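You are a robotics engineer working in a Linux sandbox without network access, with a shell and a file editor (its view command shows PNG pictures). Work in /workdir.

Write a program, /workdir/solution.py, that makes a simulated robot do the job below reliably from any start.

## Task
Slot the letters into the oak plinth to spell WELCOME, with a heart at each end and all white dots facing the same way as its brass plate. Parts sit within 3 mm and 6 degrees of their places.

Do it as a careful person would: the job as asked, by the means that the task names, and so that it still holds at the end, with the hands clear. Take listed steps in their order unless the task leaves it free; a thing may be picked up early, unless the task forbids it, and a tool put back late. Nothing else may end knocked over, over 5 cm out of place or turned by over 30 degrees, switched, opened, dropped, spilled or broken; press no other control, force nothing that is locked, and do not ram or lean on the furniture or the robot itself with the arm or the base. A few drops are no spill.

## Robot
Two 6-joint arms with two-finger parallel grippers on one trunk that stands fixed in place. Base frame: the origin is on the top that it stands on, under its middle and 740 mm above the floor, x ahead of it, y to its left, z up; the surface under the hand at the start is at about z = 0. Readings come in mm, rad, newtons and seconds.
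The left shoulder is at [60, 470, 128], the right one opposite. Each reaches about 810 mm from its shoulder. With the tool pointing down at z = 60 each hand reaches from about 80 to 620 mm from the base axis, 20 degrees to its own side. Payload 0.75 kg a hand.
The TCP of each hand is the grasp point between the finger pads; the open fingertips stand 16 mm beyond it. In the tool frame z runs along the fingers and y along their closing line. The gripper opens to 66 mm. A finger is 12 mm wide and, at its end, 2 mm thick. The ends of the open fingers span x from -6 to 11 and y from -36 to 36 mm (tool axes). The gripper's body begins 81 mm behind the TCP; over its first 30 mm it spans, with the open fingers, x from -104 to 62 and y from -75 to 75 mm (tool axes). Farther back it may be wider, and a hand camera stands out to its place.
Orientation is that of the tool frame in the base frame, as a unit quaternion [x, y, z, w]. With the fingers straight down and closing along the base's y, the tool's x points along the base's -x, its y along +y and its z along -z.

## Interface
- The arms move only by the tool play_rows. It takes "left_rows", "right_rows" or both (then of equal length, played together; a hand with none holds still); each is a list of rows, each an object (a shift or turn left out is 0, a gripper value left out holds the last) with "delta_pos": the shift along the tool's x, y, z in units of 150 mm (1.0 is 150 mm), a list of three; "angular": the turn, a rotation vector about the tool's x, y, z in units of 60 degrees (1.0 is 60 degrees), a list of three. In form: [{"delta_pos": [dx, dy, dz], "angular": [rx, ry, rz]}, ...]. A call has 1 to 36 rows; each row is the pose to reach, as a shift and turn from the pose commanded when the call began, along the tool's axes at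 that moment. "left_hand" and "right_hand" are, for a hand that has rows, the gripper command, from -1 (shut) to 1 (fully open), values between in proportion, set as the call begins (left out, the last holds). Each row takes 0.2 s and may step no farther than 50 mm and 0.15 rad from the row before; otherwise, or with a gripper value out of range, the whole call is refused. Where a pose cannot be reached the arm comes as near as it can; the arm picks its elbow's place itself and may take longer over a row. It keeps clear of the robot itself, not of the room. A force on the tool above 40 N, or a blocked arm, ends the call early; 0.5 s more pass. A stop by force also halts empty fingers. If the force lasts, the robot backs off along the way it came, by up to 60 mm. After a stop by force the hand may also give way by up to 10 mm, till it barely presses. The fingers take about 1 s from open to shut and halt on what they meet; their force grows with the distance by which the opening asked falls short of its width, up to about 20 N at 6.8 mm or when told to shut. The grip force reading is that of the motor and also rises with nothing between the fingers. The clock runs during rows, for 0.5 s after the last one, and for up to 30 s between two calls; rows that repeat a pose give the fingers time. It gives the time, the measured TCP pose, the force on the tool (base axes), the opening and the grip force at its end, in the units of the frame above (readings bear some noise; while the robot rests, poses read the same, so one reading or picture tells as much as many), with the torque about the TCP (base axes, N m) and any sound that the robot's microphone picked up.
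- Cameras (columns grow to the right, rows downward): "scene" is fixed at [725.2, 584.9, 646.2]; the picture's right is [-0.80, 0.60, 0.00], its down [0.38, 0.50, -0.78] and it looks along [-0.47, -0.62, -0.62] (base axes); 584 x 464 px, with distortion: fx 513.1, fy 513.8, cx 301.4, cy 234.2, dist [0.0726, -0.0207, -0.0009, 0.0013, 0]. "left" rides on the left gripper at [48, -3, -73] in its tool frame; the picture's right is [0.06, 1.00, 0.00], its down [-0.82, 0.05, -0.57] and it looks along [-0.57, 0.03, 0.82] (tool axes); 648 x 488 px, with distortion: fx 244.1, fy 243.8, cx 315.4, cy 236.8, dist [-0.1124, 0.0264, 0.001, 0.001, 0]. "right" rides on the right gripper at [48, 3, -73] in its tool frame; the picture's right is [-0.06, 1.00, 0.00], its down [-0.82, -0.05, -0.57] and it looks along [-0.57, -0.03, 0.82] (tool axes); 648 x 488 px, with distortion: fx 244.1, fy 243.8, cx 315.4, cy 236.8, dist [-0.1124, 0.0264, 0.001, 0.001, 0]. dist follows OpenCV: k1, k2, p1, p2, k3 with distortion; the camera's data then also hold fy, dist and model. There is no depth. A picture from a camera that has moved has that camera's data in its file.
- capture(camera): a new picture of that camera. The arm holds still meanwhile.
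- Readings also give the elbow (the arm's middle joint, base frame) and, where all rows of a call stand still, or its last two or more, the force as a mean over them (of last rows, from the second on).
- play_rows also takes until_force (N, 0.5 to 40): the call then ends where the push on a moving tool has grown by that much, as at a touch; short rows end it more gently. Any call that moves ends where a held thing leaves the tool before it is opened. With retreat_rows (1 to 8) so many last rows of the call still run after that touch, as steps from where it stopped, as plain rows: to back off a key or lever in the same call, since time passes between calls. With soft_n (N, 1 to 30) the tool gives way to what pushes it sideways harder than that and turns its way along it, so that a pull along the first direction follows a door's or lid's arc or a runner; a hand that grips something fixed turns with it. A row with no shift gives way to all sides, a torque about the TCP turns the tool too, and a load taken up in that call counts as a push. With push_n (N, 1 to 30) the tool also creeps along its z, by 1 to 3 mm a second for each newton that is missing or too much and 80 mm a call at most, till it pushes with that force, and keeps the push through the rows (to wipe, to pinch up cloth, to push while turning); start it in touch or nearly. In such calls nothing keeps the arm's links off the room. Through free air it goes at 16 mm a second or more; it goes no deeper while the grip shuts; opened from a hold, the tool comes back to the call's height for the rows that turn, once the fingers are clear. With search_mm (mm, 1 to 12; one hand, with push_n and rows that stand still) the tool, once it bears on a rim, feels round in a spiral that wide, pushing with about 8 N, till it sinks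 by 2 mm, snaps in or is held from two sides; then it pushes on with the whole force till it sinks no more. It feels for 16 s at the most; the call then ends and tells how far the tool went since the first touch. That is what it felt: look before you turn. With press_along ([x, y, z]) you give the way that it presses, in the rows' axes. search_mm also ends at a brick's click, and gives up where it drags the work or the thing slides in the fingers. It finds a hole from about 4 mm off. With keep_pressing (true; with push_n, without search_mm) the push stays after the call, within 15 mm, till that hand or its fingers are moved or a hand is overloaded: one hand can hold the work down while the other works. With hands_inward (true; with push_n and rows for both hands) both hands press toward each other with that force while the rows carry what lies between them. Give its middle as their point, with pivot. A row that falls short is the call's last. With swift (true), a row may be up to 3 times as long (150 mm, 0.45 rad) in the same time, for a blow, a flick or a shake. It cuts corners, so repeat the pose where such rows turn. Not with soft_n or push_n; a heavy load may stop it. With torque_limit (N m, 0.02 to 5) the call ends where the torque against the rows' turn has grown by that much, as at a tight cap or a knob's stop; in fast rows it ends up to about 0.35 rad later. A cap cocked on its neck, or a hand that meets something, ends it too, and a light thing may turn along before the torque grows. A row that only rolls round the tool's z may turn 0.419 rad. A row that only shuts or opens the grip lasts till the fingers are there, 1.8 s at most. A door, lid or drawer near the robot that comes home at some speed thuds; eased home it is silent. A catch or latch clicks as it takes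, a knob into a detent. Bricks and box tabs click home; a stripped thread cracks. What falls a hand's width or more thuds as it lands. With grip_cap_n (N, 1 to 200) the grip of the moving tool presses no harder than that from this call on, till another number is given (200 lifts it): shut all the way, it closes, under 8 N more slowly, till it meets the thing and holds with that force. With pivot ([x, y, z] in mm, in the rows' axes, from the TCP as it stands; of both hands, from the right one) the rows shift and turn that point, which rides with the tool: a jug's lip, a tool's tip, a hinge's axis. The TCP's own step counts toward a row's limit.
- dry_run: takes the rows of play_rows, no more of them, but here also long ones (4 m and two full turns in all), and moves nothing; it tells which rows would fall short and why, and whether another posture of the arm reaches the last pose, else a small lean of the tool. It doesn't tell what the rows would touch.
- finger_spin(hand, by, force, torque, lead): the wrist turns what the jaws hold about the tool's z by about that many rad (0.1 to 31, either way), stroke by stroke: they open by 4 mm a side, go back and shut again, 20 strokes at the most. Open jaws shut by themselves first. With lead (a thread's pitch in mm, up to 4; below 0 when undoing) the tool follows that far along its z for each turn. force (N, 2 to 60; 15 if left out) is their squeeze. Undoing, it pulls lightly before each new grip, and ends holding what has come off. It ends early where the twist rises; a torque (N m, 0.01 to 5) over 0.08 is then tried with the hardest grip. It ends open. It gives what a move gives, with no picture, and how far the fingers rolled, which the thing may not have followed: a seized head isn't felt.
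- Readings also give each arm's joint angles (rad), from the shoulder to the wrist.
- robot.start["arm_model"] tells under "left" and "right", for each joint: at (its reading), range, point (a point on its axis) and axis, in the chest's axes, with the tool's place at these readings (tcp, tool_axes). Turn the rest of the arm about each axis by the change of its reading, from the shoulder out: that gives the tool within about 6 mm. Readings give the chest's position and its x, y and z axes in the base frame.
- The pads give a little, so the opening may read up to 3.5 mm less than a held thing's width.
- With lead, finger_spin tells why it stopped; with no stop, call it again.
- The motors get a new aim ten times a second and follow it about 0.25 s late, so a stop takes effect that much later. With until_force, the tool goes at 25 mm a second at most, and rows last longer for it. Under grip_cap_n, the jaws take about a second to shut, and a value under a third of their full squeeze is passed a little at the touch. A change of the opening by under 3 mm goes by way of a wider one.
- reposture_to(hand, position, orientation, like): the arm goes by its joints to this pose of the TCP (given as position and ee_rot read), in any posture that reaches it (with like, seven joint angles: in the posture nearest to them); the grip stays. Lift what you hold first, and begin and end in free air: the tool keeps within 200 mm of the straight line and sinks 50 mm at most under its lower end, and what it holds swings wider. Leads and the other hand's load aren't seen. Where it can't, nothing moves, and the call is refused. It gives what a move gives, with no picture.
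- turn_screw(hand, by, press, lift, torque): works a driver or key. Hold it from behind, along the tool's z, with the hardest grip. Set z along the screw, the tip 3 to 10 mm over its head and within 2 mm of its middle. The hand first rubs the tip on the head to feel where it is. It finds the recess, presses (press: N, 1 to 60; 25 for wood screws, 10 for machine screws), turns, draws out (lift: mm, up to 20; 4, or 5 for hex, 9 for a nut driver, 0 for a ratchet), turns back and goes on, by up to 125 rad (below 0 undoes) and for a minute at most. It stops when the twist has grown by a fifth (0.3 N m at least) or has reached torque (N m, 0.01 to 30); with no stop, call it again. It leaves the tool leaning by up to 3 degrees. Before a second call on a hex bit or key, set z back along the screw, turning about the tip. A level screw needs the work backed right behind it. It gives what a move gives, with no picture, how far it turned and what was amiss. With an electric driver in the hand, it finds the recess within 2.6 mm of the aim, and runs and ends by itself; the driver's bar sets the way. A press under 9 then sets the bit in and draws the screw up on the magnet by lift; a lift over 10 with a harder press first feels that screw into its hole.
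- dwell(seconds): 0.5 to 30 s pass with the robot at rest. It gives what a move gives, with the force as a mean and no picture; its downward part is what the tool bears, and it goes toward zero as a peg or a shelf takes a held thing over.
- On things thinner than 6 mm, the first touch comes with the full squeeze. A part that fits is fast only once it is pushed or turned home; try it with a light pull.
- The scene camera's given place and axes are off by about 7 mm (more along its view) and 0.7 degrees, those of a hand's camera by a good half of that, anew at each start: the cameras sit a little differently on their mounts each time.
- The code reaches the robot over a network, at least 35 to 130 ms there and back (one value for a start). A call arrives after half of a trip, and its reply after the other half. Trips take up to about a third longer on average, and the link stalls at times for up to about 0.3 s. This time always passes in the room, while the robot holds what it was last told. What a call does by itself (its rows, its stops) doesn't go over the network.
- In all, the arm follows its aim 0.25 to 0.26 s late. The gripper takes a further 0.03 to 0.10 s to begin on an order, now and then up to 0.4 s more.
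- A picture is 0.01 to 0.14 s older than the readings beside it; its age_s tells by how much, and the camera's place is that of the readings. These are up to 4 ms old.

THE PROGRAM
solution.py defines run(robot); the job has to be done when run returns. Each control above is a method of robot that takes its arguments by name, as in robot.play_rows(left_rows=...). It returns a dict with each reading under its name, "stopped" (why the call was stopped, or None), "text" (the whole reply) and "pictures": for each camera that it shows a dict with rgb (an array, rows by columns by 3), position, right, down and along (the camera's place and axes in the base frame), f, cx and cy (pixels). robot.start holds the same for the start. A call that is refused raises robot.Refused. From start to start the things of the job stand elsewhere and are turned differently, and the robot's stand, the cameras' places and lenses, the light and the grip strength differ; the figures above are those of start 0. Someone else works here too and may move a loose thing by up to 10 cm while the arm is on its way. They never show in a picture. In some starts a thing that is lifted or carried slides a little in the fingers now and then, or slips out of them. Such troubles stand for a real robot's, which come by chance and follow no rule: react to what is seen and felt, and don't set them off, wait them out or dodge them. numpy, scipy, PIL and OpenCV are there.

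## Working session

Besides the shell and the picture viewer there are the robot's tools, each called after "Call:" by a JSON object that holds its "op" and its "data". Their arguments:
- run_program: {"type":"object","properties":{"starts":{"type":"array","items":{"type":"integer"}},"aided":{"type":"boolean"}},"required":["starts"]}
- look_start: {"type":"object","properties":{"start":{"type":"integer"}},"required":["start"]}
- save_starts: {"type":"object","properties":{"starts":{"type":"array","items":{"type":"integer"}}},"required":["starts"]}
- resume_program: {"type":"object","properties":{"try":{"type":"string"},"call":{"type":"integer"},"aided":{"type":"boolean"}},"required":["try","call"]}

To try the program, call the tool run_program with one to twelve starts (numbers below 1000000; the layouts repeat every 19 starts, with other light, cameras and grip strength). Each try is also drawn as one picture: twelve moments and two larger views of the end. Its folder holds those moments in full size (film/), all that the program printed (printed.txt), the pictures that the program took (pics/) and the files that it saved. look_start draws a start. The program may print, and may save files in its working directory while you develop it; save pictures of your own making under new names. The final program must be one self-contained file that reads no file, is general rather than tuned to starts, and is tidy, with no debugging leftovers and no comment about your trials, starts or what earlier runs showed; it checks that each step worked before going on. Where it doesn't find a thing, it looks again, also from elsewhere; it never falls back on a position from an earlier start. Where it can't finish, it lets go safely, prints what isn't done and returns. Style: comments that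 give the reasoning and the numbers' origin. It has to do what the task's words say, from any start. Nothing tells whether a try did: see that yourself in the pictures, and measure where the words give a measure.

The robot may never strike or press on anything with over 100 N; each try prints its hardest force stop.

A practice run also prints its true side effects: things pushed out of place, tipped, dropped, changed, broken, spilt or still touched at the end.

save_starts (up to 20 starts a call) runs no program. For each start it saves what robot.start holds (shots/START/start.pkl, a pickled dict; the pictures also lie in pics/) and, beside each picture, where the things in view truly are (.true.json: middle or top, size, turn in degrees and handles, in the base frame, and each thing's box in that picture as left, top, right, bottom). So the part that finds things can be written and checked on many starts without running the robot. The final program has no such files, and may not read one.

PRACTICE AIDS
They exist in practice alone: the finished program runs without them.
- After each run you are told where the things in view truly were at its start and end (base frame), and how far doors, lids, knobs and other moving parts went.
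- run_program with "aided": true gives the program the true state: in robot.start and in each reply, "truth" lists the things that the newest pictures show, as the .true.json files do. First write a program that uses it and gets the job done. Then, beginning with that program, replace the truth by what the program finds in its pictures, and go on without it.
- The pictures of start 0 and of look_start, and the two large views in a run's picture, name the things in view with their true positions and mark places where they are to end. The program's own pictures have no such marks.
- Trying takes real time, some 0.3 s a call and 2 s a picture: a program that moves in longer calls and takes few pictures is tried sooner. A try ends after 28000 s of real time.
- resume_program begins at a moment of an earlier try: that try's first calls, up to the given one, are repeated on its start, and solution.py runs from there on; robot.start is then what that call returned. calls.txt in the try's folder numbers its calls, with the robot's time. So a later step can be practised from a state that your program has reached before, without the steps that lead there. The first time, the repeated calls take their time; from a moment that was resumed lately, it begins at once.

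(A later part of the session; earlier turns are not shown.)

```bash
cd /workdir && cat src/30_shapes.py src/40_view.py
```

```text
# ---------------------------------------------------------------------------
# The parts.  Each is an outline in its x (reading direction) and z (up), 18 mm
# thick along y, with the dots on the -y face and the origin under the tenon.
# The outlines were measured on pictures rectified to the parts' faces.
# ---------------------------------------------------------------------------

HALF_THICK = 9.0
COLLAR_TOP = 19.6
TOP = 79.0
# Tenon and collar.  The tenon's lowest 2.5 mm are bevelled all round, which guides it into a socket.
FOOT = [(-14, 2.5), (-11.5, 0), (11.5, 0), (14, 2.5), (14, 15), (24, 15),
        (24, COLLAR_TOP), (-24, COLLAR_TOP), (-24, 15), (-14, 15)]
SOCKET_DEPTH = 14.0
PAINT, WOOD = 1, 2


def mirrored(right_half):
    """A symmetric outline from its right half, which is listed from the bottom up."""
    return right_half + [(-x, z) for x, z in right_half[::-1] if x]


def oval(x, z, half_width, half_height, first, last):
    angles = np.linspace(first, last, int(abs(last - first) / 14) + 1) * DEG
    return [(x + half_width * np.cos(a), max(z + half_height * np.sin(a), COLLAR_TOP)) for a in angles]


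# Counter-clockwise round the paint; a second outline is a hole.
OUTLINES = {
    "W": [mirrored([(0, 41), (6.5, COLLAR_TOP), (15.7, COLLAR_TOP), (25.6, TOP), (15.7, TOP), (9.8, 45.3),
                    (3.3, 69.3)])],
    "E": [[(-18.6, COLLAR_TOP), (18.6, COLLAR_TOP), (18.6, 30), (-7.2, 30), (-7.2, 44.3), (13.6, 44.3),
           (13.6, 54.3), (-7.2, 54.3), (-7.2, 68.9), (18.6, 68.9), (18.6, TOP), (-18.6, TOP)]],
    "L": [[(-18.6, COLLAR_TOP), (18.6, COLLAR_TOP), (18.6, 30), (-7.2, 30), (-7.2, TOP), (-18.6, TOP)]],
    "C": [oval(0, 49, 22.6, 30, 29, 331) + oval(0, 49, 11.8, 19.6, 323, 37)],
    "O": [oval(0, 49, 22.3, 30, 0, 345), oval(0, 49, 11.8, 19.5, 345, 0)],
    "M": [mirrored([(0, 32.4), (13.7, 53.9), (13.7, COLLAR_TOP), (24, COLLAR_TOP), (24, TOP), (15, TOP),
                    (0, 50.3)])],
    "T": [mirrored([(5.9, COLLAR_TOP), (5.9, 69), (21.8, 69), (21.8, TOP)])],
    "heart": [mirrored([(5, COLLAR_TOP), (12.5, 27.5), (19.5, 35.5), (23, 41.5), (24.3, 48.5), (23, 54.5),
                        (19.5, 59), (15, 61.8), (10, 62.6), (5, 61), (1.5, 57.5), (0, 55.5)])],
}
SYMMETRIC = ("W", "O", "M", "T", "heart")
# The sockets' contents as read from the plate's side, and the one spare letter.
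WORD = ("heart", "W", "E", "L", "C", "O", "M", "E", "heart")
SPARE = "T"


class Shape:
    """A part's solid, with what is needed to find it in pictures."""

    CELL = 0.25
    CORNER = np.array([-40.0, -12.0])

    def __init__(self, name):
        self.name = name
        self.colour = "pink" if name == "heart" else "green"
        self.outlines = [np.array(outline, float) for outline in OUTLINES[name]]
        self.labels = np.zeros((420, 320), np.uint8)
        for label, outlines in ((WOOD, [np.array(FOOT)]), (PAINT, self.outlines)):
            cells = [np.round((o - self.CORNER) / self.CELL * 16).astype(np.int32) for o in outlines]
            cv2.fillPoly(self.labels, cells, label, shift=4)
        solid = self.labels > 0
        self.distance = self.CELL * (ndimage.distance_transform_edt(~solid)
                                     - ndimage.distance_transform_edt(solid)).astype(np.float32)
        self.paint_depth = self.CELL * ndimage.distance_transform_edt(self.labels == PAINT).astype(np.float32)
        self.corners = np.concatenate(self.outlines + [np.array(FOOT)])
        self.half = np.array([np.abs(self.corners[:, 0]).max(), HALF_THICK, self.corners[:, 1].max() / 2])
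        self.middle = np.array([0, 0, self.half[2]])
        self.weight_at = self.lift(self.grid(2.0, PAINT, WOOD), [0]).mean(0)
        self.paint_points = self.lift(self.grid(5.0, PAINT), [-5.5, 5.5])
        self.foot_points = self.lift(self.grid(5.0, WOOD), [-5.5, 5.5])
        face = self.grid(1.5, PAINT)
        self.face_points = face[self.lookup(self.paint_depth, face) > 2.5]
        self.hull = self.corners[cv2.convexHull(self.corners.astype(np.float32), returnPoints=False)[:, 0]]
        self.hull_points = self.lift(self.hull, [-HALF_THICK, HALF_THICK])
        self.make_edges()
        self.make_rests()

    def lookup(self, table, flat):
        """A table's values at points (x, z) of the outline's plane."""
        cells = (flat - self.CORNER) / self.CELL + 0.5
        return table[cells[..., 1].clip(0, 419).astype(int), cells[..., 0].clip(0, 319).astype(int)]

    def grid(self, spacing, *labels):
        flat = np.stack(np.meshgrid(np.arange(-30 + spacing / 2, 30, spacing), np.arange(spacing / 2, 80, spacing)), -1)
        return flat[np.isin(self.lookup(self.labels, flat), labels)]

    @staticmethod
    def lift(flat, depths):
        return np.concatenate([np.insert(np.asarray(flat, float), 1, y, axis=1) for y in depths])

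    def clearance(self, points):
        """Roughly how far points, in the part's frame, are outside it."""
        flat = points[..., ::2]
        near = flat.clip(self.CORNER + 1, self.CORNER + [79, 104])
        a = self.lookup(self.distance, near) + np.linalg.norm(flat - near, axis=-1)
        b = np.abs(points[..., 1]) - HALF_THICK
        return np.hypot(np.maximum(a, 0), np.maximum(b, 0)) + np.minimum(np.maximum(a, b), 0)

    def make_edges(self):
        """Points along all edges: place, direction, the two faces' normals, label, and whether it is convex."""
        rows, across = [], np.array([0, 1.0, 0])
        for label, outline in [(PAINT, o) for o in self.outlines] + [(WOOD, np.array(FOOT, float))]:
            corners = self.lift(outline, [0])
            sides = np.roll(corners, -1, 0) - corners
            normals = np.cross(across, unit(sides))
            for k, (corner, side, normal) in enumerate(zip(corners, sides, normals)):
                if label == WOOD and min(corner[2], corner[2] + side[2]) < 1:
                    continue  # the bevel lies in shadow
                joint = label == PAINT and max(corner[2], corner[2] + side[2]) < COLLAR_TOP + 0.1
                count = max(1, int(round(np.linalg.norm(side) / 4)))
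                for point in corner + side * (np.arange(count)[:, None] + 0.5) / count:
                    if label == WOOD and self.lookup(self.labels, (point + normal)[::2]) == PAINT:
                        continue
                    for y in (-1, 1):
                        rows.append((point + y * HALF_THICK * across, unit(side), y * across,
                                     y * across if joint else normal, -UP if joint else y * across + normal,
                                     label, not joint, joint))
                before = normals[k - 1]
                joint = label == PAINT and corner[2] < COLLAR_TOP + 0.1
                if joint:
                    before, normal = UP, (normal if abs(normal[0]) > abs(before[0]) else before)
                convex = not joint and np.cross(sides[k - 1], side)[1] < 0
                if abs(normal[0]) > 1e-3 or not joint:
                    for y in (-6, -2, 2, 6):
                        rows.append((corner + y * across, across, before, normal,
                                     normal - UP if joint else before + normal, label, convex, joint))
        columns = [np.array(column) for column in zip(*rows)]
        self.edge_at, self.edge_along, self.edge_first, self.edge_second, self.edge_out = columns[:5]
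        self.edge_label, self.edge_convex, self.edge_joint = columns[5:]
        self.edge_sharp = np.sum(self.edge_first * self.edge_second, 1) < 0.6

    def make_rests(self):
        """The poses in which it can lie on the table, turned so that its middle is over the origin; upright first."""
        turns = [np.eye(3), rot_x(np.pi / 2), rot_x(-np.pi / 2)]
        for a, b in zip(self.hull, np.roll(self.hull, -1, 0)):
            length = np.linalg.norm(b - a)
            share = (self.weight_at[::2] - a) @ (b - a) / length ** 2
            turn = rot_y(np.arctan2(*(b - a)[::-1]))
            if length > 8 and 0 < share < 1 and turn[2, 2] < 0.9:
                turns.append(turn)
        self.rests = []
        for turn in turns:
            middle = turn @ self.middle
            self.rests.append(pose(turn, (-middle[0], -middle[1], -(self.hull_points @ turn[2]).min())))

    def cast(self, starts, ways, depth=False):
        """The label that each ray (part's frame, unit direction) meets first, or 0; with depth, also how far it runs."""
        low, high = self.middle - self.half, self.middle + self.half
        ways = np.where(np.abs(ways) < 1e-6, 1e-6, ways)
        a, b = (low - starts) / ways, (high - starts) / ways
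        enter, leave = np.maximum(np.minimum(a, b).max(-1), 0), np.maximum(a, b).min(-1)
        met = np.zeros(len(ways), np.uint8)
        some = np.flatnonzero(leave > enter)
        reach = enter[some, None] + (leave - enter)[some, None] * np.linspace(0.01, 0.99, 14)
        flat = np.broadcast_to(starts, ways.shape)[some, None, ::2] + reach[..., None] * ways[some, None, ::2]
        labels = self.lookup(self.labels, flat)
        first = np.arange(len(some)), np.argmax(labels > 0, 1)
        met[some], enter[some] = labels[first], reach[first]
        return (met, enter) if depth else met


SHAPES = {name: Shape(name) for name in OUTLINES}


# ---------------------------------------------------------------------------
# The gripper, in the tool's frame, as measured with the other hand's camera
# ---------------------------------------------------------------------------

FULL_OPENING = 66.0
# Sections of a finger: z, its span in x, and its span in y beyond half the opening.
FINGER = np.array([(16, -2, 8, 0, 2.5), (0, -6, 11, 0.5, 10), (-20, -16, 17, 3, 22), (-32, -22, 21, 4, 28),
                   (-45, -29, 29, 5, 31), (-57, -25, 25, 6, 32), (-76, -20, 20, 6, 32)], float)
# Rail, camera on its stalk, motor, the block on the far side with its arm, and the wrist: low and high corners.
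BODY = np.array([((-22, -78, -98), (26, 78, -76)), ((20, -11, -96), (62, 11, -73)),
                 ((-36, -36, -166), (22, 36, -97)), ((-104, -26, -134), (-58, 26, -96)),
                 ((-60, -16, -132), (-34, 16, -112)), ((-36, -36, -225), (36, 36, -166))], float)


def finger_sections(opening, heights):
    """The corners of both fingers' sections at these z: 2 fingers x heights x 4 corners x 3."""
    x0, x1, y0, y1 = (np.interp(heights, FINGER[::-1, 0], FINGER[::-1, k]) for k in range(1, 5))
    one = np.stack([np.stack([x, y + opening / 2, heights], -1)
                    for x, y in ((x0, y0), (x1, y0), (x1, y1), (x0, y1))], 1)
    return np.stack([one, one * [1, -1, 1]])


def finger_points(opening):
    """Points on the fingers' skin, close enough that no 10 mm stroke passes between them."""
    corners = finger_sections(opening, np.array([16, 11, 6, 0, -7, -14, -22, -30, -38, -46, -56, -66.0]))
    following = np.roll(corners, -1, 2)
    return np.concatenate([corners, (2 * corners + following)[:, 2:] / 3,
                           (corners + 2 * following)[:, 4:] / 3], 1).reshape(-1, 3)


def box_skin(low, high, spacing):
    axes = [np.linspace(a, b, int(np.ceil((b - a) / spacing)) + 1) for a, b in zip(low, high)]
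    points = np.stack(np.meshgrid(*axes), -1).reshape(-1, 3)
    return points[np.any((points == low) | (points == high), 1)]


BODY_POINTS = np.concatenate([box_skin(low, high, 17.0 if high[2] > -100 else 25.0) for low, high in BODY])


# ---------------------------------------------------------------------------
# Pictures
# ---------------------------------------------------------------------------

def sample(image, pixels, blend=cv2.INTER_LINEAR):
    """The values of an image at an array of (column, row) pairs."""
    flat = pixels.reshape(-1, 2).astype(np.float32)
    if not len(flat):
        return np.zeros(pixels.shape[:-1] + image.shape[2:], image.dtype)
    grid = np.resize(flat, (-(-len(flat) // 256), 256, 2))  # remap wants short sides
    values = cv2.remap(image, grid, None, blend, borderMode=cv2.BORDER_REPLICATE)
    return values.reshape((-1,) + image.shape[2:])[:len(flat)].reshape(pixels.shape[:-1] + image.shape[2:])


# Shares of a colour hold in light and shade; the 20 keeps the grain of dark pixels out.
def greenness(c):
    return (c[..., 1] - np.maximum(c[..., 0], c[..., 2])) / (c[..., 1] + 20)


def pinkness(c):
    r, g, b = c[..., 0], c[..., 1], c[..., 2]
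    # Where the red is clipped, lit pink pales; only its blue still tells it from lit wood.
    clipped = (r > 238) * np.minimum(r - g - 4, 4 * (b - g) + 8) / 100
    return np.maximum(np.minimum(0.5 * (r - g), 2 * (b - g) + 0.15 * r) / (r + 20), clipped)


def woodness(c):
    return np.minimum(c[..., 1] - c[..., 2], 3 * (c[..., 0] - c[..., 1]) + 15) / (c[..., 1] + 20)


def is_paint(colour, c):
    """Both limits lie about midway between the palest paint and the most tinted table."""
    return greenness(c) > 0.07 if colour == "green" else pinkness(c) > 0.085


def any_paint(c):
    return is_paint("green", c) | is_paint("pink", c)


# Mixes of red, green and blue that are high on a thing and low round it.  Being linear, they
# put a blurred edge at its true place.
GLOW = np.array([0.5, 0.5, -0.35], np.float32)
TINT = {"green": np.array([-0.6, 1.0, -0.4], np.float32), "pink": np.array([0.55, -1.2, 0.65], np.float32)}


WOODEN, PAINTED = 1, {"green": 2, "pink": 3}


def camera_pose(picture):
    u, _, vt = np.linalg.svd(np.array([picture["right"], picture["down"], picture["along"]]).T)
    return pose(u @ vt, picture["position"])


class View:
    """One picture, with its lens, its colour maps and the best known pose of its camera."""

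    def __init__(self, camera, picture, joints=None, opening=None):
        self.camera, self.joints, self.opening = camera, joints, opening
        self.read = camera_pose(picture)
        self.pose = self.read
        self.slack = np.zeros(6)
        self.focal = np.array([picture["f"], picture.get("fy", picture["f"])])
        self.centre = np.array([picture["cx"], picture["cy"]])
        self.dist = np.array(picture.get("dist", np.zeros(5)), float)
        self.rgb = np.ascontiguousarray(picture["rgb"], np.uint8)
        self.size = np.array(self.rgb.shape[1::-1])
        self.fingers = np.zeros(self.rgb.shape[:2], np.uint8)
        smooth = cv2.GaussianBlur(self.rgb.astype(np.float32), (0, 0), 0.7)
        self.kinds = (WOODEN * (woodness(smooth) > 0.1)).astype(np.uint8)
        for colour, kind in PAINTED.items():
            paint = is_paint(colour, smooth).astype(np.uint8)
            # The white dots count as paint.
            dots = cv2.morphologyEx(paint, cv2.MORPH_CLOSE, cv2.getStructuringElement(cv2.MORPH_ELLIPSE, (9, 9)))
            around = cv2.blur(smooth.min(2) * paint, (11, 11)) / (cv2.blur(paint.astype(np.float32), (11, 11)) + 1e-3)
            self.kinds[(paint > 0) | (dots > 0) & (smooth.min(2) > 1.15 * around) & (self.kinds == 0)] = kind

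    def kind_at(self, pixels):
        return sample(self.kinds, pixels, cv2.INTER_NEAREST)

    def colours(self, pixels):
        return sample(self.rgb, pixels).astype(np.float32)

    def mask_fingers(self, eye):
        """Marks where the hand's own fingers and rail hide the room."""
        self.fingers[:] = 0
        sections = finger_sections(self.opening, np.linspace(16, -76, 24))
        pieces = [finger[k:k + 2].reshape(-1, 3) for finger in sections for k in range(23)]
        pieces += [box_skin((-22, y, -98), (26, y + 26, -76), 6.0) for y in range(-78, 78, 26)]
        for piece in pieces:
            points = apply(inverse(eye), piece)
            points = points[points[:, 2] > 8]
            if len(points) > 2:
                cv2.fillConvexPoly(self.fingers, cv2.convexHull(self.lens(points).round().astype(np.int32)), 1)
        self.fingers = cv2.dilate(self.fingers, np.ones((9, 9), np.uint8))

    def shows(self, points, margin=2.0):
        """Which of these points, in the camera's frame, are in the picture and not behind a finger."""
        pixels = self.lens(points)
        return (points[..., 2] > 20) & self.inside(pixels, margin) & (sample(self.fingers, pixels) == 0)

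    def lens(self, points):
        """Pixels of points that are given in the camera's frame."""
        z = np.maximum(points[..., 2], 1.0)
        x, y = points[..., 0] / z, points[..., 1] / z
        r2 = np.minimum(x * x + y * y, 4.0)  # the lens model ends outside the picture
        k1, k2, p1, p2, k3 = self.dist
        k = 1 + r2 * (k1 + r2 * (k2 + r2 * k3))
        bent = np.stack([x * k + 2 * p1 * x * y + p2 * (r2 + 2 * x * x),
                         y * k + p1 * (r2 + 2 * y * y) + 2 * p2 * x * y], -1)
        return bent * self.focal + self.centre

    def lens_slope(self, points):
        """Pixels, and their derivative by the points."""
        near = self.lens(points[:, None] + np.r_[np.zeros((1, 3)), 0.01 * np.eye(3)])
        return near[:, 0], (near[:, 1:] - near[:, :1]).transpose(0, 2, 1) / 0.01

    def local(self, points):
        return (points - self.pose[:3, 3]) @ self.pose[:3, :3]

    def project(self, points):
        return self.lens(self.local(points))

    def inside(self, pixels, margin=2.0):
        return np.all((pixels > margin) & (pixels < self.size - 1 - margin), -1)

    def rays(self, pixels):
        """Unit directions, in the camera's frame, of pixels."""
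        matrix = np.array([[self.focal[0], 0, self.centre[0]], [0, self.focal[1], self.centre[1]], [0, 0, 1]])
        flat = cv2.undistortPointsIter(np.array(pixels, float).reshape(-1, 1, 2), matrix, self.dist, None, None,
                                       (cv2.TERM_CRITERIA_COUNT, 20, 0)).reshape(-1, 2)
        return unit(np.c_[flat, np.ones(len(flat))])

    def edge_normals(self, points, along, outward):
        """Pixels of edge points (camera frame), the edges' outward normals there, and the pixels' slope."""
        pixels, slope = self.lens_slope(points)
        tangent = unit(np.einsum("nij,nj->ni", slope, along))
        normal = tangent[:, ::-1] * [1, -1]
        flip = np.einsum("ni,nij,nj->n", normal, slope, outward) < 0
        normal[flip] *= -1
        return pixels, normal, slope


def find_steps(view, mix, pixels, normals, reach):
    """Along each normal, the offset and size of the steepest fall of a colour mix (None: of any change)."""
    offsets = np.arange(-reach - 1, reach + 1.1, 0.5)
    line = pixels[:, None] + offsets[:, None] * normals[:, None]
    side = (normals[:, ::-1] * [1, -1])[:, None]
    profile = view.colours(np.stack([line - side, line, line + side])).mean(0)
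    fall, offsets = profile[:, :-4] - profile[:, 4:], offsets[2:-2]
    fall = np.linalg.norm(fall, axis=-1) if mix is None else fall @ mix
    peak = np.zeros(fall.shape, bool)
    peak[:, 1:-1] = (fall[:, 1:-1] >= fall[:, :-2]) & (fall[:, 1:-1] >= fall[:, 2:])
    # Of several steps the nearer is the likelier.
    best = np.argmax(peak * fall * np.exp(-0.5 * (offsets / reach) ** 2), 1).clip(1, len(offsets) - 2)
    rows = np.arange(len(pixels))
    a, b, c = fall[rows, best - 1], fall[rows, best], fall[rows, best + 1]
    fine = (0.5 * (a - c) / np.minimum(a - 2 * b + c, -1e-6)).clip(-1, 1)
    return offsets[best] + 0.5 * fine, b * peak[rows, best]
```

```bash
cd /workdir && cat src/50_map.py src/60_fit.py
```

```text
# ---------------------------------------------------------------------------
# The plinth and the two holders ("bars"), and the calibration that they give
# ---------------------------------------------------------------------------

class Bar:
    """A wooden bar with a row of sockets.  Its x runs along it; its origin is on the table."""

    def __init__(self, number, size, count, pitch, mouth):
        self.number = number
        self.size = np.array(size, float)
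        self.top = self.size[2]
        self.sockets = (np.arange(count) - (count - 1) / 2) * pitch
        self.mouth = np.array(mouth)
        self.pose = None
        self.taken = set()
        # Points on the edges of the top face, with normals that lead off that face.
        rims = [self.outline(0.0, self.size[:2] / 2, 7.0, 1)]
        rims += [self.outline(x, self.mouth / 2, 7.0, -1) for x in self.sockets]
        self.points = np.concatenate([rim[0] for rim in rims])
        self.normals = np.concatenate([rim[1] for rim in rims])
        self.owner = np.concatenate([[k - 1] * len(rim[0]) for k, rim in enumerate(rims)])

    def outline(self, middle, half, spacing, sense):
        points, normals = [], []
        for axis in (0, 1):
            for sign in (1, -1):
                for s in np.linspace(3 - half[axis], half[axis] - 3, max(3, int(2 * half[axis] / spacing))):
                    point, normal = np.array([middle, 0, self.top]), np.zeros(3)
                    point[axis] += s
                    point[1 - axis] += sign * half[1 - axis]
                    normal[1 - axis] = sign * sense
                    points.append(point)
                    normals.append(normal)
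        return np.array(points), np.array(normals)

    def box(self):
        return shifted(self.pose, UP * self.top / 2), self.size / 2

    def seat(self, k):
        """The pose of a part that sits in socket k."""
        return self.pose @ pose(at=(self.sockets[k], 0, self.top - SOCKET_DEPTH))

    def edges_in(self, view, margin):
        """The edge points that lie in the picture: their numbers, places in the camera's frame, pixels, normals."""
        relative = inverse(view.pose) @ self.pose
        points = apply(relative, self.points)
        keep = view.shows(points, margin) & ~np.isin(self.owner, list(self.taken))
        outward = self.normals[keep] @ relative[:3, :3].T
        pixels, normals, slope = view.edge_normals(points[keep], np.cross(outward, relative[:3, 2]), outward)
        return np.flatnonzero(keep), points[keep], pixels, normals, slope

    def match(self, view, reach):
        """Pairs the edge points with steps from lit wood to something darker that is not a part."""
        index, _, pixels, normals, _ = self.edges_in(view, reach + 3)
        offset, fall = find_steps(view, GLOW, pixels, normals, reach)
        found = pixels + offset[:, None] * normals
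        on, off = view.colours(found - 2 * normals), view.colours(found + 2 * normals)
        # A holder's top may be burnt out to white.
        good = (fall > 8) & (on @ GLOW > 70) & ((woodness(on) > 0.03) | (on[:, 0] > 245)) & ~any_paint(off)
        return index[good], found[good], normals[good], offset[good]

    def agreement(self, view):
        """How many edge points are found where they should be, and how many are in the picture."""
        return np.sum(np.abs(self.match(view, 3)[3]) < 1), len(self.edges_in(view, 6)[0])


def lit_wood(rgb):
    colours = rgb.astype(np.float32)
    return (colours @ GLOW) * ~any_paint(colours) * (woodness(colours) > -0.02)


def laid_flat(views, points):
    """The mean log brightness of wood at points, and where any view shows them."""
    total, weights = np.zeros((2,) + points.shape[:-1], np.float32)
    for view in views:
        local = view.local(points)
        colours = view.colours(view.lens(local))
        # Near and steep views show the sockets best.
        weight = view.shows(local) * ~any_paint(colours) * (1e3 * view.pose[2, 3] / np.sum(local ** 2, -1)) ** 2
        total += weight * np.log(np.maximum(colours @ GLOW, 0) * np.where(woodness(colours) > 0.02, 1, 0.6) + 20)
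        weights += weight
    return total / np.maximum(weights, 1e-9), weights > 0


def find_bars(bars, views):
    """The (x, y, yaw) of the plinth and of each holder, or None where it doesn't show."""
    cell = 4.0
    grid = np.stack(np.meshgrid(np.arange(40, 760, cell), np.arange(-660, 660, cell)), -1)
    spots, free = [], np.ones(grid.shape[:2], bool)
    for bar, count in ((bars[0], 1), (bars[1], 2)):
        light, known = laid_flat(views, np.dstack([grid, np.full(grid.shape[:2], bar.top)]))
        known = (known & free).astype(np.float32)
        best, best_yaw = np.zeros((2,) + known.shape)
        for yaw in np.arange(0, 180, 2.5) * DEG:
            span = (np.abs(rot_z(yaw)[:2, :2]) @ (bar.size[:2] / 2 + 16) / cell).astype(int)
            local = np.abs(np.stack(np.meshgrid(*[np.arange(-n, n + 1) * cell for n in span]), -1) @ rot_z(yaw)[:2, :2])
            beyond = (local - bar.size[:2] / 2).max(-1)
            off_socket = np.maximum(np.abs(local[..., :1] - bar.sockets).min(-1) - bar.mouth[0] / 2,
                                    local[..., 1] - bar.mouth[1] / 2)
            zones = ((beyond < -2) & (off_socket > 3), off_socket < -1, (beyond > 2) & (beyond < 16))
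            shares, sums = ([cv2.filter2D(image, -1, zone.astype(np.float32) / zone.sum(), borderType=cv2.BORDER_CONSTANT)
                             for zone in zones] for image in (known, known * light))
            top, sockets, table = np.array(sums) / (np.array(shares) + 1e-3)
            # The top is lighter than its sockets and than the table round it.
            score = np.sqrt(np.maximum(top - sockets, 0) * np.maximum(top - table, 0)) * np.minimum(*shares[:2])
            best, best_yaw = np.maximum(best, score), np.where(score > best, yaw, best_yaw)
        for _ in range(count):
            peak = np.unravel_index(np.argmax(best * free), best.shape)
            # A bar in full view scores 0.5 to 0.8.
            spots.append(np.r_[grid[peak], best_yaw[peak]] if best[peak] > 0.35 else None)
            if spots[-1] is not None:
                local = np.abs((grid - grid[peak]) @ rot_z(best_yaw[peak])[:2, :2])
                free &= np.any(local > (bar.size[:2] / 2 + 6 if count == 1 else bar.size[:2] - 12), -1)
    return spots


def make_bars():
    """The plinth, then the holders: size, number of sockets, their pitch and mouth, as measured."""
    return [Bar(0, (530, 72, 30), 9, 57.0, (29.6, 19.7)),
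            Bar(1, (390, 52, 20), 5, 80.0, (31.1, 20.6)),
            Bar(2, (390, 52, 20), 5, 80.0, (31.1, 20.6))]


class Calibration:
    """Where the cameras, the hands and the bars truly are.

    An arm's readings are off mainly by a fixed amount in each joint, at its foot
    and in its camera's mount.  Those 18 numbers for each arm, the scene camera's
    error and the bars' places are fitted together to the bars' edges in all
    pictures, which leaves about 0.5 mm and 0.1 degrees.
    """

    FIRST = {"right": 0, "left": 18, "scene": 36}
    FIRST_BAR = 42
    # What a single picture may differ from that model by.
    SLACK = np.r_[[0.5] * 3, [0.12 * DEG] * 3]
    # Neighbouring edge points err alike, so each counts as if it were this coarse (px).
    EDGE_NOISE = 1.2

    def __init__(self, start):
        self.bars = []
        self.x = np.zeros(self.FIRST_BAR + 9)
        self.mount = {}
        spread = np.eye(len(self.x))
        # The task gives 2 to 6 degrees at the tool; nearly all of it arises in the wrist.
        joints = np.array([1.2, 0.7, 0.7, 2.8, 2.8, 2.8]) * DEG
        for hand, k in ((hand, self.FIRST[hand]) for hand in HANDS):
            tool, slope = jacobian(hand, np.array(start["arm_model"][hand]["at"])[REAL_JOINTS])
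            self.mount[hand] = inverse(tool) @ camera_pose(start["pictures"][hand])
            # Joints, foot and mount; the task gives about 4 mm and 0.4 degrees for the mount.
            block = np.diag(np.r_[joints, [6.0] * 3, [0.5 * DEG] * 3, [3.0] * 3, [0.35 * DEG] * 3])
            # The fingertips are off by millimetres only, so the foot makes up for the joints there.
            block[6:9, :6] = -tool[:3, :3] @ slope[:3] * joints
            spread[k:k + 18, k:k + 18] = block
        spread[36:42, 36:42] = np.diag(np.r_[6.0, 6.0, 10.0, [0.8 * DEG] * 3])
        self.first_cov = spread @ spread.T
        self.mean, self.cov = self.x.copy(), self.first_cov.copy()

    def bar_slice(self, bar):
        return slice(self.FIRST_BAR + 3 * bar.number, self.FIRST_BAR + 3 * bar.number + 3)

    def loosen(self, bar, by):
        """The bar may have moved by so many mm, at its middle or at its ends."""
        s = self.bar_slice(bar)
        self.cov[s, s] += np.diag([by, by, by / 250]) ** 2

    def put_bar(self, bar, spot, doubt):
        self.x[self.bar_slice(bar)] = self.mean[self.bar_slice(bar)] = spot
        self.loosen(bar, doubt)
        if bar not in self.bars:
            self.bars.append(bar)
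        self.place_bars()

    def place_bars(self):
        for bar in self.bars:
            x, y, yaw = self.x[self.bar_slice(bar)]
            bar.pose = pose(rot_z(yaw), (x, y, 0))

    def reopen(self):
        """Forgets what single views have taught, before all of them are fitted at once."""
        self.cov = self.first_cov.copy()
        self.mean[:self.FIRST_BAR] = 0
        for bar in self.bars:
            self.loosen(bar, 100.0)

    def foot(self, hand):
        k = self.FIRST[hand]
        return shifted(from_twist(self.x[k + 6:k + 12]), SHOULDER[hand]) @ pose(at=-SHOULDER[hand])

    def offsets(self, hand):
        return self.x[self.FIRST[hand]:self.FIRST[hand] + 6]

    def tool(self, hand, q):
        """The tool's true pose at the joint readings q."""
        return self.foot(hand) @ forward(hand, q + self.offsets(hand))

    def joints(self, hand, tool):
        """The joint readings at which the tool truly has this pose, or None."""
        q = backward(hand, inverse(self.foot(hand)) @ tool)
        return None if q is None else q - self.offsets(hand)

    def eye(self, hand):
        """The hand camera's true pose in the tool's frame."""
        k = self.FIRST[hand]
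        return from_twist(self.x[k + 12:k + 18]) @ self.mount[hand]

    def place(self, view):
        """Sets the view's pose; returns the camera's twist for a change of each fitted number."""
        k = self.FIRST[view.camera]
        slope = np.zeros((6, len(self.x)))
        if view.camera == "scene":
            camera = view.read @ from_twist(self.x[k:k + 6])
            slope[:, k:k + 6] = np.eye(6)
        else:
            hand = view.camera
            # The camera's own reading is finer than that of the joints.
            rest = inverse(forward(hand, view.joints) @ self.mount[hand]) @ view.read
            tool, by_joint = jacobian(hand, view.joints + self.offsets(hand))
            camera = self.foot(hand) @ tool @ self.eye(hand) @ rest
            from_tool = adjoint(inverse(self.eye(hand)))
            slope[:, k:k + 6] = from_tool @ by_joint
            slope[:, k + 6:k + 12] = adjoint(inverse(shifted(camera, -SHOULDER[hand] - self.x[k + 6:k + 9])))
            slope[:, k + 12:k + 18] = from_tool
        view.pose = camera @ from_twist(view.slack)
        return slope

    def doubt(self, view):
        """By how many pixels the bars may be off in this view."""
        slope = self.place(view)
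        cov = np.zeros((6, 6))
        for bar in self.bars:
            relative = slope.copy()
            relative[:, self.bar_slice(bar)] -= adjoint(inverse(shifted(view.pose, -bar.pose[:3, 3])))[:, [0, 1, 5]]
            cov += relative @ self.cov @ relative.T / len(self.bars)
        height = max(view.pose[2, 3], 100.0)
        return view.focal[0] * np.sqrt(np.trace(cov[:3, :3]) / height ** 2 + np.trace(cov[3:, 3:]))

    def swing(self, view, span):
        """Tries all turns of a view up to span, and keeps the one that shows the bars best."""
        parts = [bar.edges_in(view, -10) for bar in self.bars]
        points, pixels, normals, slope = (np.concatenate([p[i] for p in parts]) for i in (1, 2, 3, 4))
        pivot = np.zeros(3) if view.camera == "scene" else inverse(self.eye(view.camera))[:3, 3]
        flow = np.einsum("nij,njk->nik", slope, np.stack([np.cross(points - pivot, e) for e in np.eye(3)], -1))
        steps = np.arange(-span, span + 1e-6, 3.4 / view.focal[0])
        turns = np.array(np.meshgrid(steps, steps, steps)).reshape(3, -1).T
        wood = cv2.GaussianBlur(lit_wood(view.rgb), (0, 0), 2.0)
        moved = pixels[::2] + np.einsum("nik,wk->wni", flow[::2], turns)
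        step = sample(wood, moved - 3 * normals[::2]) - sample(wood, moved + 3 * normals[::2])
        turn = turns[np.argmax((step.clip(-40, 40) * view.inside(moved)).sum(1))]
        view.slack = to_twist(from_twist(view.slack) @ from_twist(np.r_[pivot, turn]) @ pose(at=-pivot))
        self.place(view)

    def fit(self, views, reaches):
        """Gauss-Newton over all numbers, with the edges sought anew within each of the reaches (px)."""
        prior = np.linalg.inv(self.cov)
        for reach in reaches:
            for view in views:
                self.place(view)
            matches = [[bar.match(view, reach) for bar in self.bars] for view in views]
            for _ in range(2):
                info, pull, own = prior.copy(), prior @ (self.mean - self.x), []
                for view, match in zip(views, matches):
                    h, g = self.normal_equations(view, match, reach)
                    # The view's own slack is solved for and dropped (Schur complement).
                    gain = np.linalg.solve(h[:6, :6], np.c_[h[:6, 6:], g[:6]])
                    info += h[6:, 6:] - h[6:, :6] @ gain[:, :-1]
                    pull += g[6:] - h[6:, :6] @ gain[:, -1]
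                    own.append(gain)
                step = np.linalg.solve(info, pull)
                self.x += step
                for view, gain in zip(views, own):
                    view.slack = view.slack + gain[:, -1] - gain[:, :-1] @ step
                self.place_bars()
        for view in views:
            self.place(view)
        return np.linalg.inv(info)

    def normal_equations(self, view, match, reach):
        slope = self.place(view)
        rows, misses = [], []
        for bar, (index, found, normals, _) in zip(self.bars, match):
            world = apply(bar.pose, bar.points[index])
            points = view.local(world)
            pixels, lens = view.lens_slope(points)
            across = np.einsum("ni,nij->nj", normals, lens)
            by_camera = np.c_[-across, np.cross(across, points)]
            by_all = by_camera @ slope
            across = across @ view.pose[:3, :3].T
            by_all[:, self.bar_slice(bar)] = np.c_[across[:, :2], np.cross(world - bar.pose[:3, 3], across)[:, 2]]
            rows.append(np.c_[by_camera, by_all])
            misses.append(np.sum((found - pixels) * normals, 1))
        rows, miss = np.concatenate(rows), np.concatenate(misses)
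        weight = 1 / (1 + (3 * miss / reach) ** 2) ** 2 / self.EDGE_NOISE ** 2
        h, g = rows.T @ (rows * weight[:, None]), rows.T @ (weight * miss)
        h[:6, :6] += np.diag(self.SLACK ** -2)
        g[:6] -= view.slack * self.SLACK ** -2
        return h, g

    def commit(self, cov):
        """What was fitted becomes the prior for later pictures."""
        self.mean, self.cov = self.x.copy(), (cov + cov.T) / 2

    def absorb(self, view, seed=False):
        """Brings a new view into line with the bars and learns from it, unless they then fail to agree with it."""
        doubt = self.doubt(view)
        if sum(len(bar.edges_in(view, 6)[0]) for bar in self.bars) < 30:
            return False
        if doubt > 5 and not seed:
            self.swing(view, min(2.0 * doubt, 46) / view.focal[0])
        cov = self.fit([view], (8, 8, 5, 3, 2) if doubt > 2.5 else (4, 2))
        found, sought = np.sum([bar.agreement(view) for bar in self.bars], 0)
        view.note = (round(doubt,1), found, sought)
        if found > 0.4 * sought:
            self.commit(cov)
            return True
        self.x, view.slack = self.mean.copy(), np.zeros(6)
        self.place_bars()
        self.place(view)
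        return False


# ---------------------------------------------------------------------------
# Fitting a part to pictures
# ---------------------------------------------------------------------------

def behind_bars(bars, eye, points):
    """Which points (base frame) a bar hides from this eye."""
    hidden = np.zeros(len(points), bool)
    low = np.flatnonzero(points[:, 2] < 30)
    for bar in bars if len(low) else ():
        to_bar = inverse(bar.pose)
        starts = apply(to_bar, points[low]) - [0, 0, bar.top / 2]
        ways = apply(to_bar, eye) - [0, 0, bar.top / 2] - starts + 1e-9
        a, b = (-bar.size / 2 - starts) / ways, (bar.size / 2 - starts) / ways
        hidden[low] |= np.maximum(a, b).min(1) > np.maximum(np.minimum(a, b).max(1), 0)
    return hidden


def in_sight(view, bars, points, eye=None):
    """Which points (base frame) neither a bar nor a finger hides.  eye: the camera's pose on a hand that holds them."""
    local = view.local(points)
    seen = view.shows(local)
    if eye is not None:  # the camera looks along the gap, so the fingers hide nothing in it
        seen |= (np.abs(apply(eye, local)[:, 1]) < view.opening / 2 + 3) & view.inside(view.lens(local))
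    return seen & ~behind_bars(bars, view.pose[:3, 3], points)


def match_part(shape, at, view, bars, reach, eye=None):
    """Pairs a part's visible edges with steps in the picture.

    Returns the edges' numbers, the steps' pixels, normals and offsets, whether each is on
    the paint's rim, and how many rim points were sought.
    """
    sight = unit(apply(inverse(at), view.pose[:3, 3]) - shape.edge_at)
    first, second = np.sum(sight * shape.edge_first, 1), np.sum(sight * shape.edge_second, 1)
    contour = shape.edge_convex & (first * second < 0)
    # Faces seen at under 8 degrees are too thin in the picture to tell their two edges apart.
    crease = (shape.edge_sharp | shape.edge_joint) & (np.minimum(first, second) > 0.14)
    rim = (shape.edge_label == PAINT) & (contour | crease & shape.edge_joint)
    index = np.flatnonzero(rim if reach > 3 else contour | crease)
    beside = shape.edge_at[index] + 0.4 * (shape.edge_first + shape.edge_second)[index]
    free = shape.cast(beside, sight[index]) == 0
    rim = rim[index] & (shape.edge_joint[index] | (shape.cast(beside, -sight[index]) != PAINT))
    free &= in_sight(view, bars, apply(at, shape.edge_at[index]), eye) & (rim | (reach <= 3))
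    index, rim = index[free], rim[free]
    relative = inverse(view.pose) @ at
    rot = relative[:3, :3]
    pixels, normals, _ = view.edge_normals(apply(relative, shape.edge_at[index]),
                                           shape.edge_along[index] @ rot.T, shape.edge_out[index] @ rot.T)
    offset, fall = np.zeros(len(index)), np.zeros(len(index))
    for some, mix in ((rim, TINT[shape.colour]), (~rim, None)):
        if some.any():
            offset[some], fall[some] = find_steps(view, mix, pixels[some], normals[some], reach)
    found = pixels + offset[:, None] * normals
    on, off = (is_paint(shape.colour, view.colours(found + k * normals)) for k in (-1.5, 3.0))
    good = np.where(rim, (fall > 5) & on & ~off, fall > 15)
    return index[good], found[good], normals[good], offset[good], rim[good], int(rim.sum())


def fit_part(shape, at, views, bars, spread, reaches, prior=None, eye=None):
    """Moves a part's pose onto its edges in the views.

    spread: 6 x 6 square root of the covariance of its twist from the prior pose, about its
    middle and in the base's axes.  Returns the pose and the share of its rim that was found.
    """
    prior = at if prior is None else prior
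    loose = np.linalg.inv(spread @ spread.T)
    share = 0.0
    for reach in reaches:
        matches = [match_part(shape, at, view, bars, reach, eye) for view in views]
        for _ in range(2):
            middle = apply(at, shape.middle)
            back = np.r_[apply(prior, shape.middle) - middle, to_twist(pose(prior[:3, :3] @ at[:3, :3].T))[3:]]
            info, pull, close = loose.copy(), loose @ back, 0
            for view, (index, found, normals, _, rim, _) in zip(views, matches):
                world = apply(at, shape.edge_at[index])
                pixels, lens = view.lens_slope(view.local(world))
                across = np.einsum("ni,nij->nj", normals, lens) @ view.pose[:3, :3].T
                rows = np.c_[across, np.cross(world - middle, across)]
                miss = np.sum((found - pixels) * normals, 1)
                weight = np.where(rim, 1.0, 0.5) / (1 + (2 * miss / reach) ** 2) ** 2
                info += rows.T @ (rows * weight[:, None])
                pull += rows.T @ (weight * miss)
                close += np.sum(rim & (np.abs(miss) < 1.2))
            at = shifted(from_twist(np.linalg.solve(info, pull)) @ shifted(at, -middle), middle)
        share = close / max(sum(match[5] for match in matches), 10)
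    return at, share


def spread_of(*sigmas):
    """The spread for fit_part from three sigmas in mm and three in degrees."""
    return np.diag(np.array(sigmas, float) * [1, 1, 1, DEG, DEG, DEG])


ANY_WAY = spread_of(10, 10, 6, 10, 10, 20)
ON_TABLE = spread_of(10, 10, 0.05, 0.05, 0.05, 20)
```

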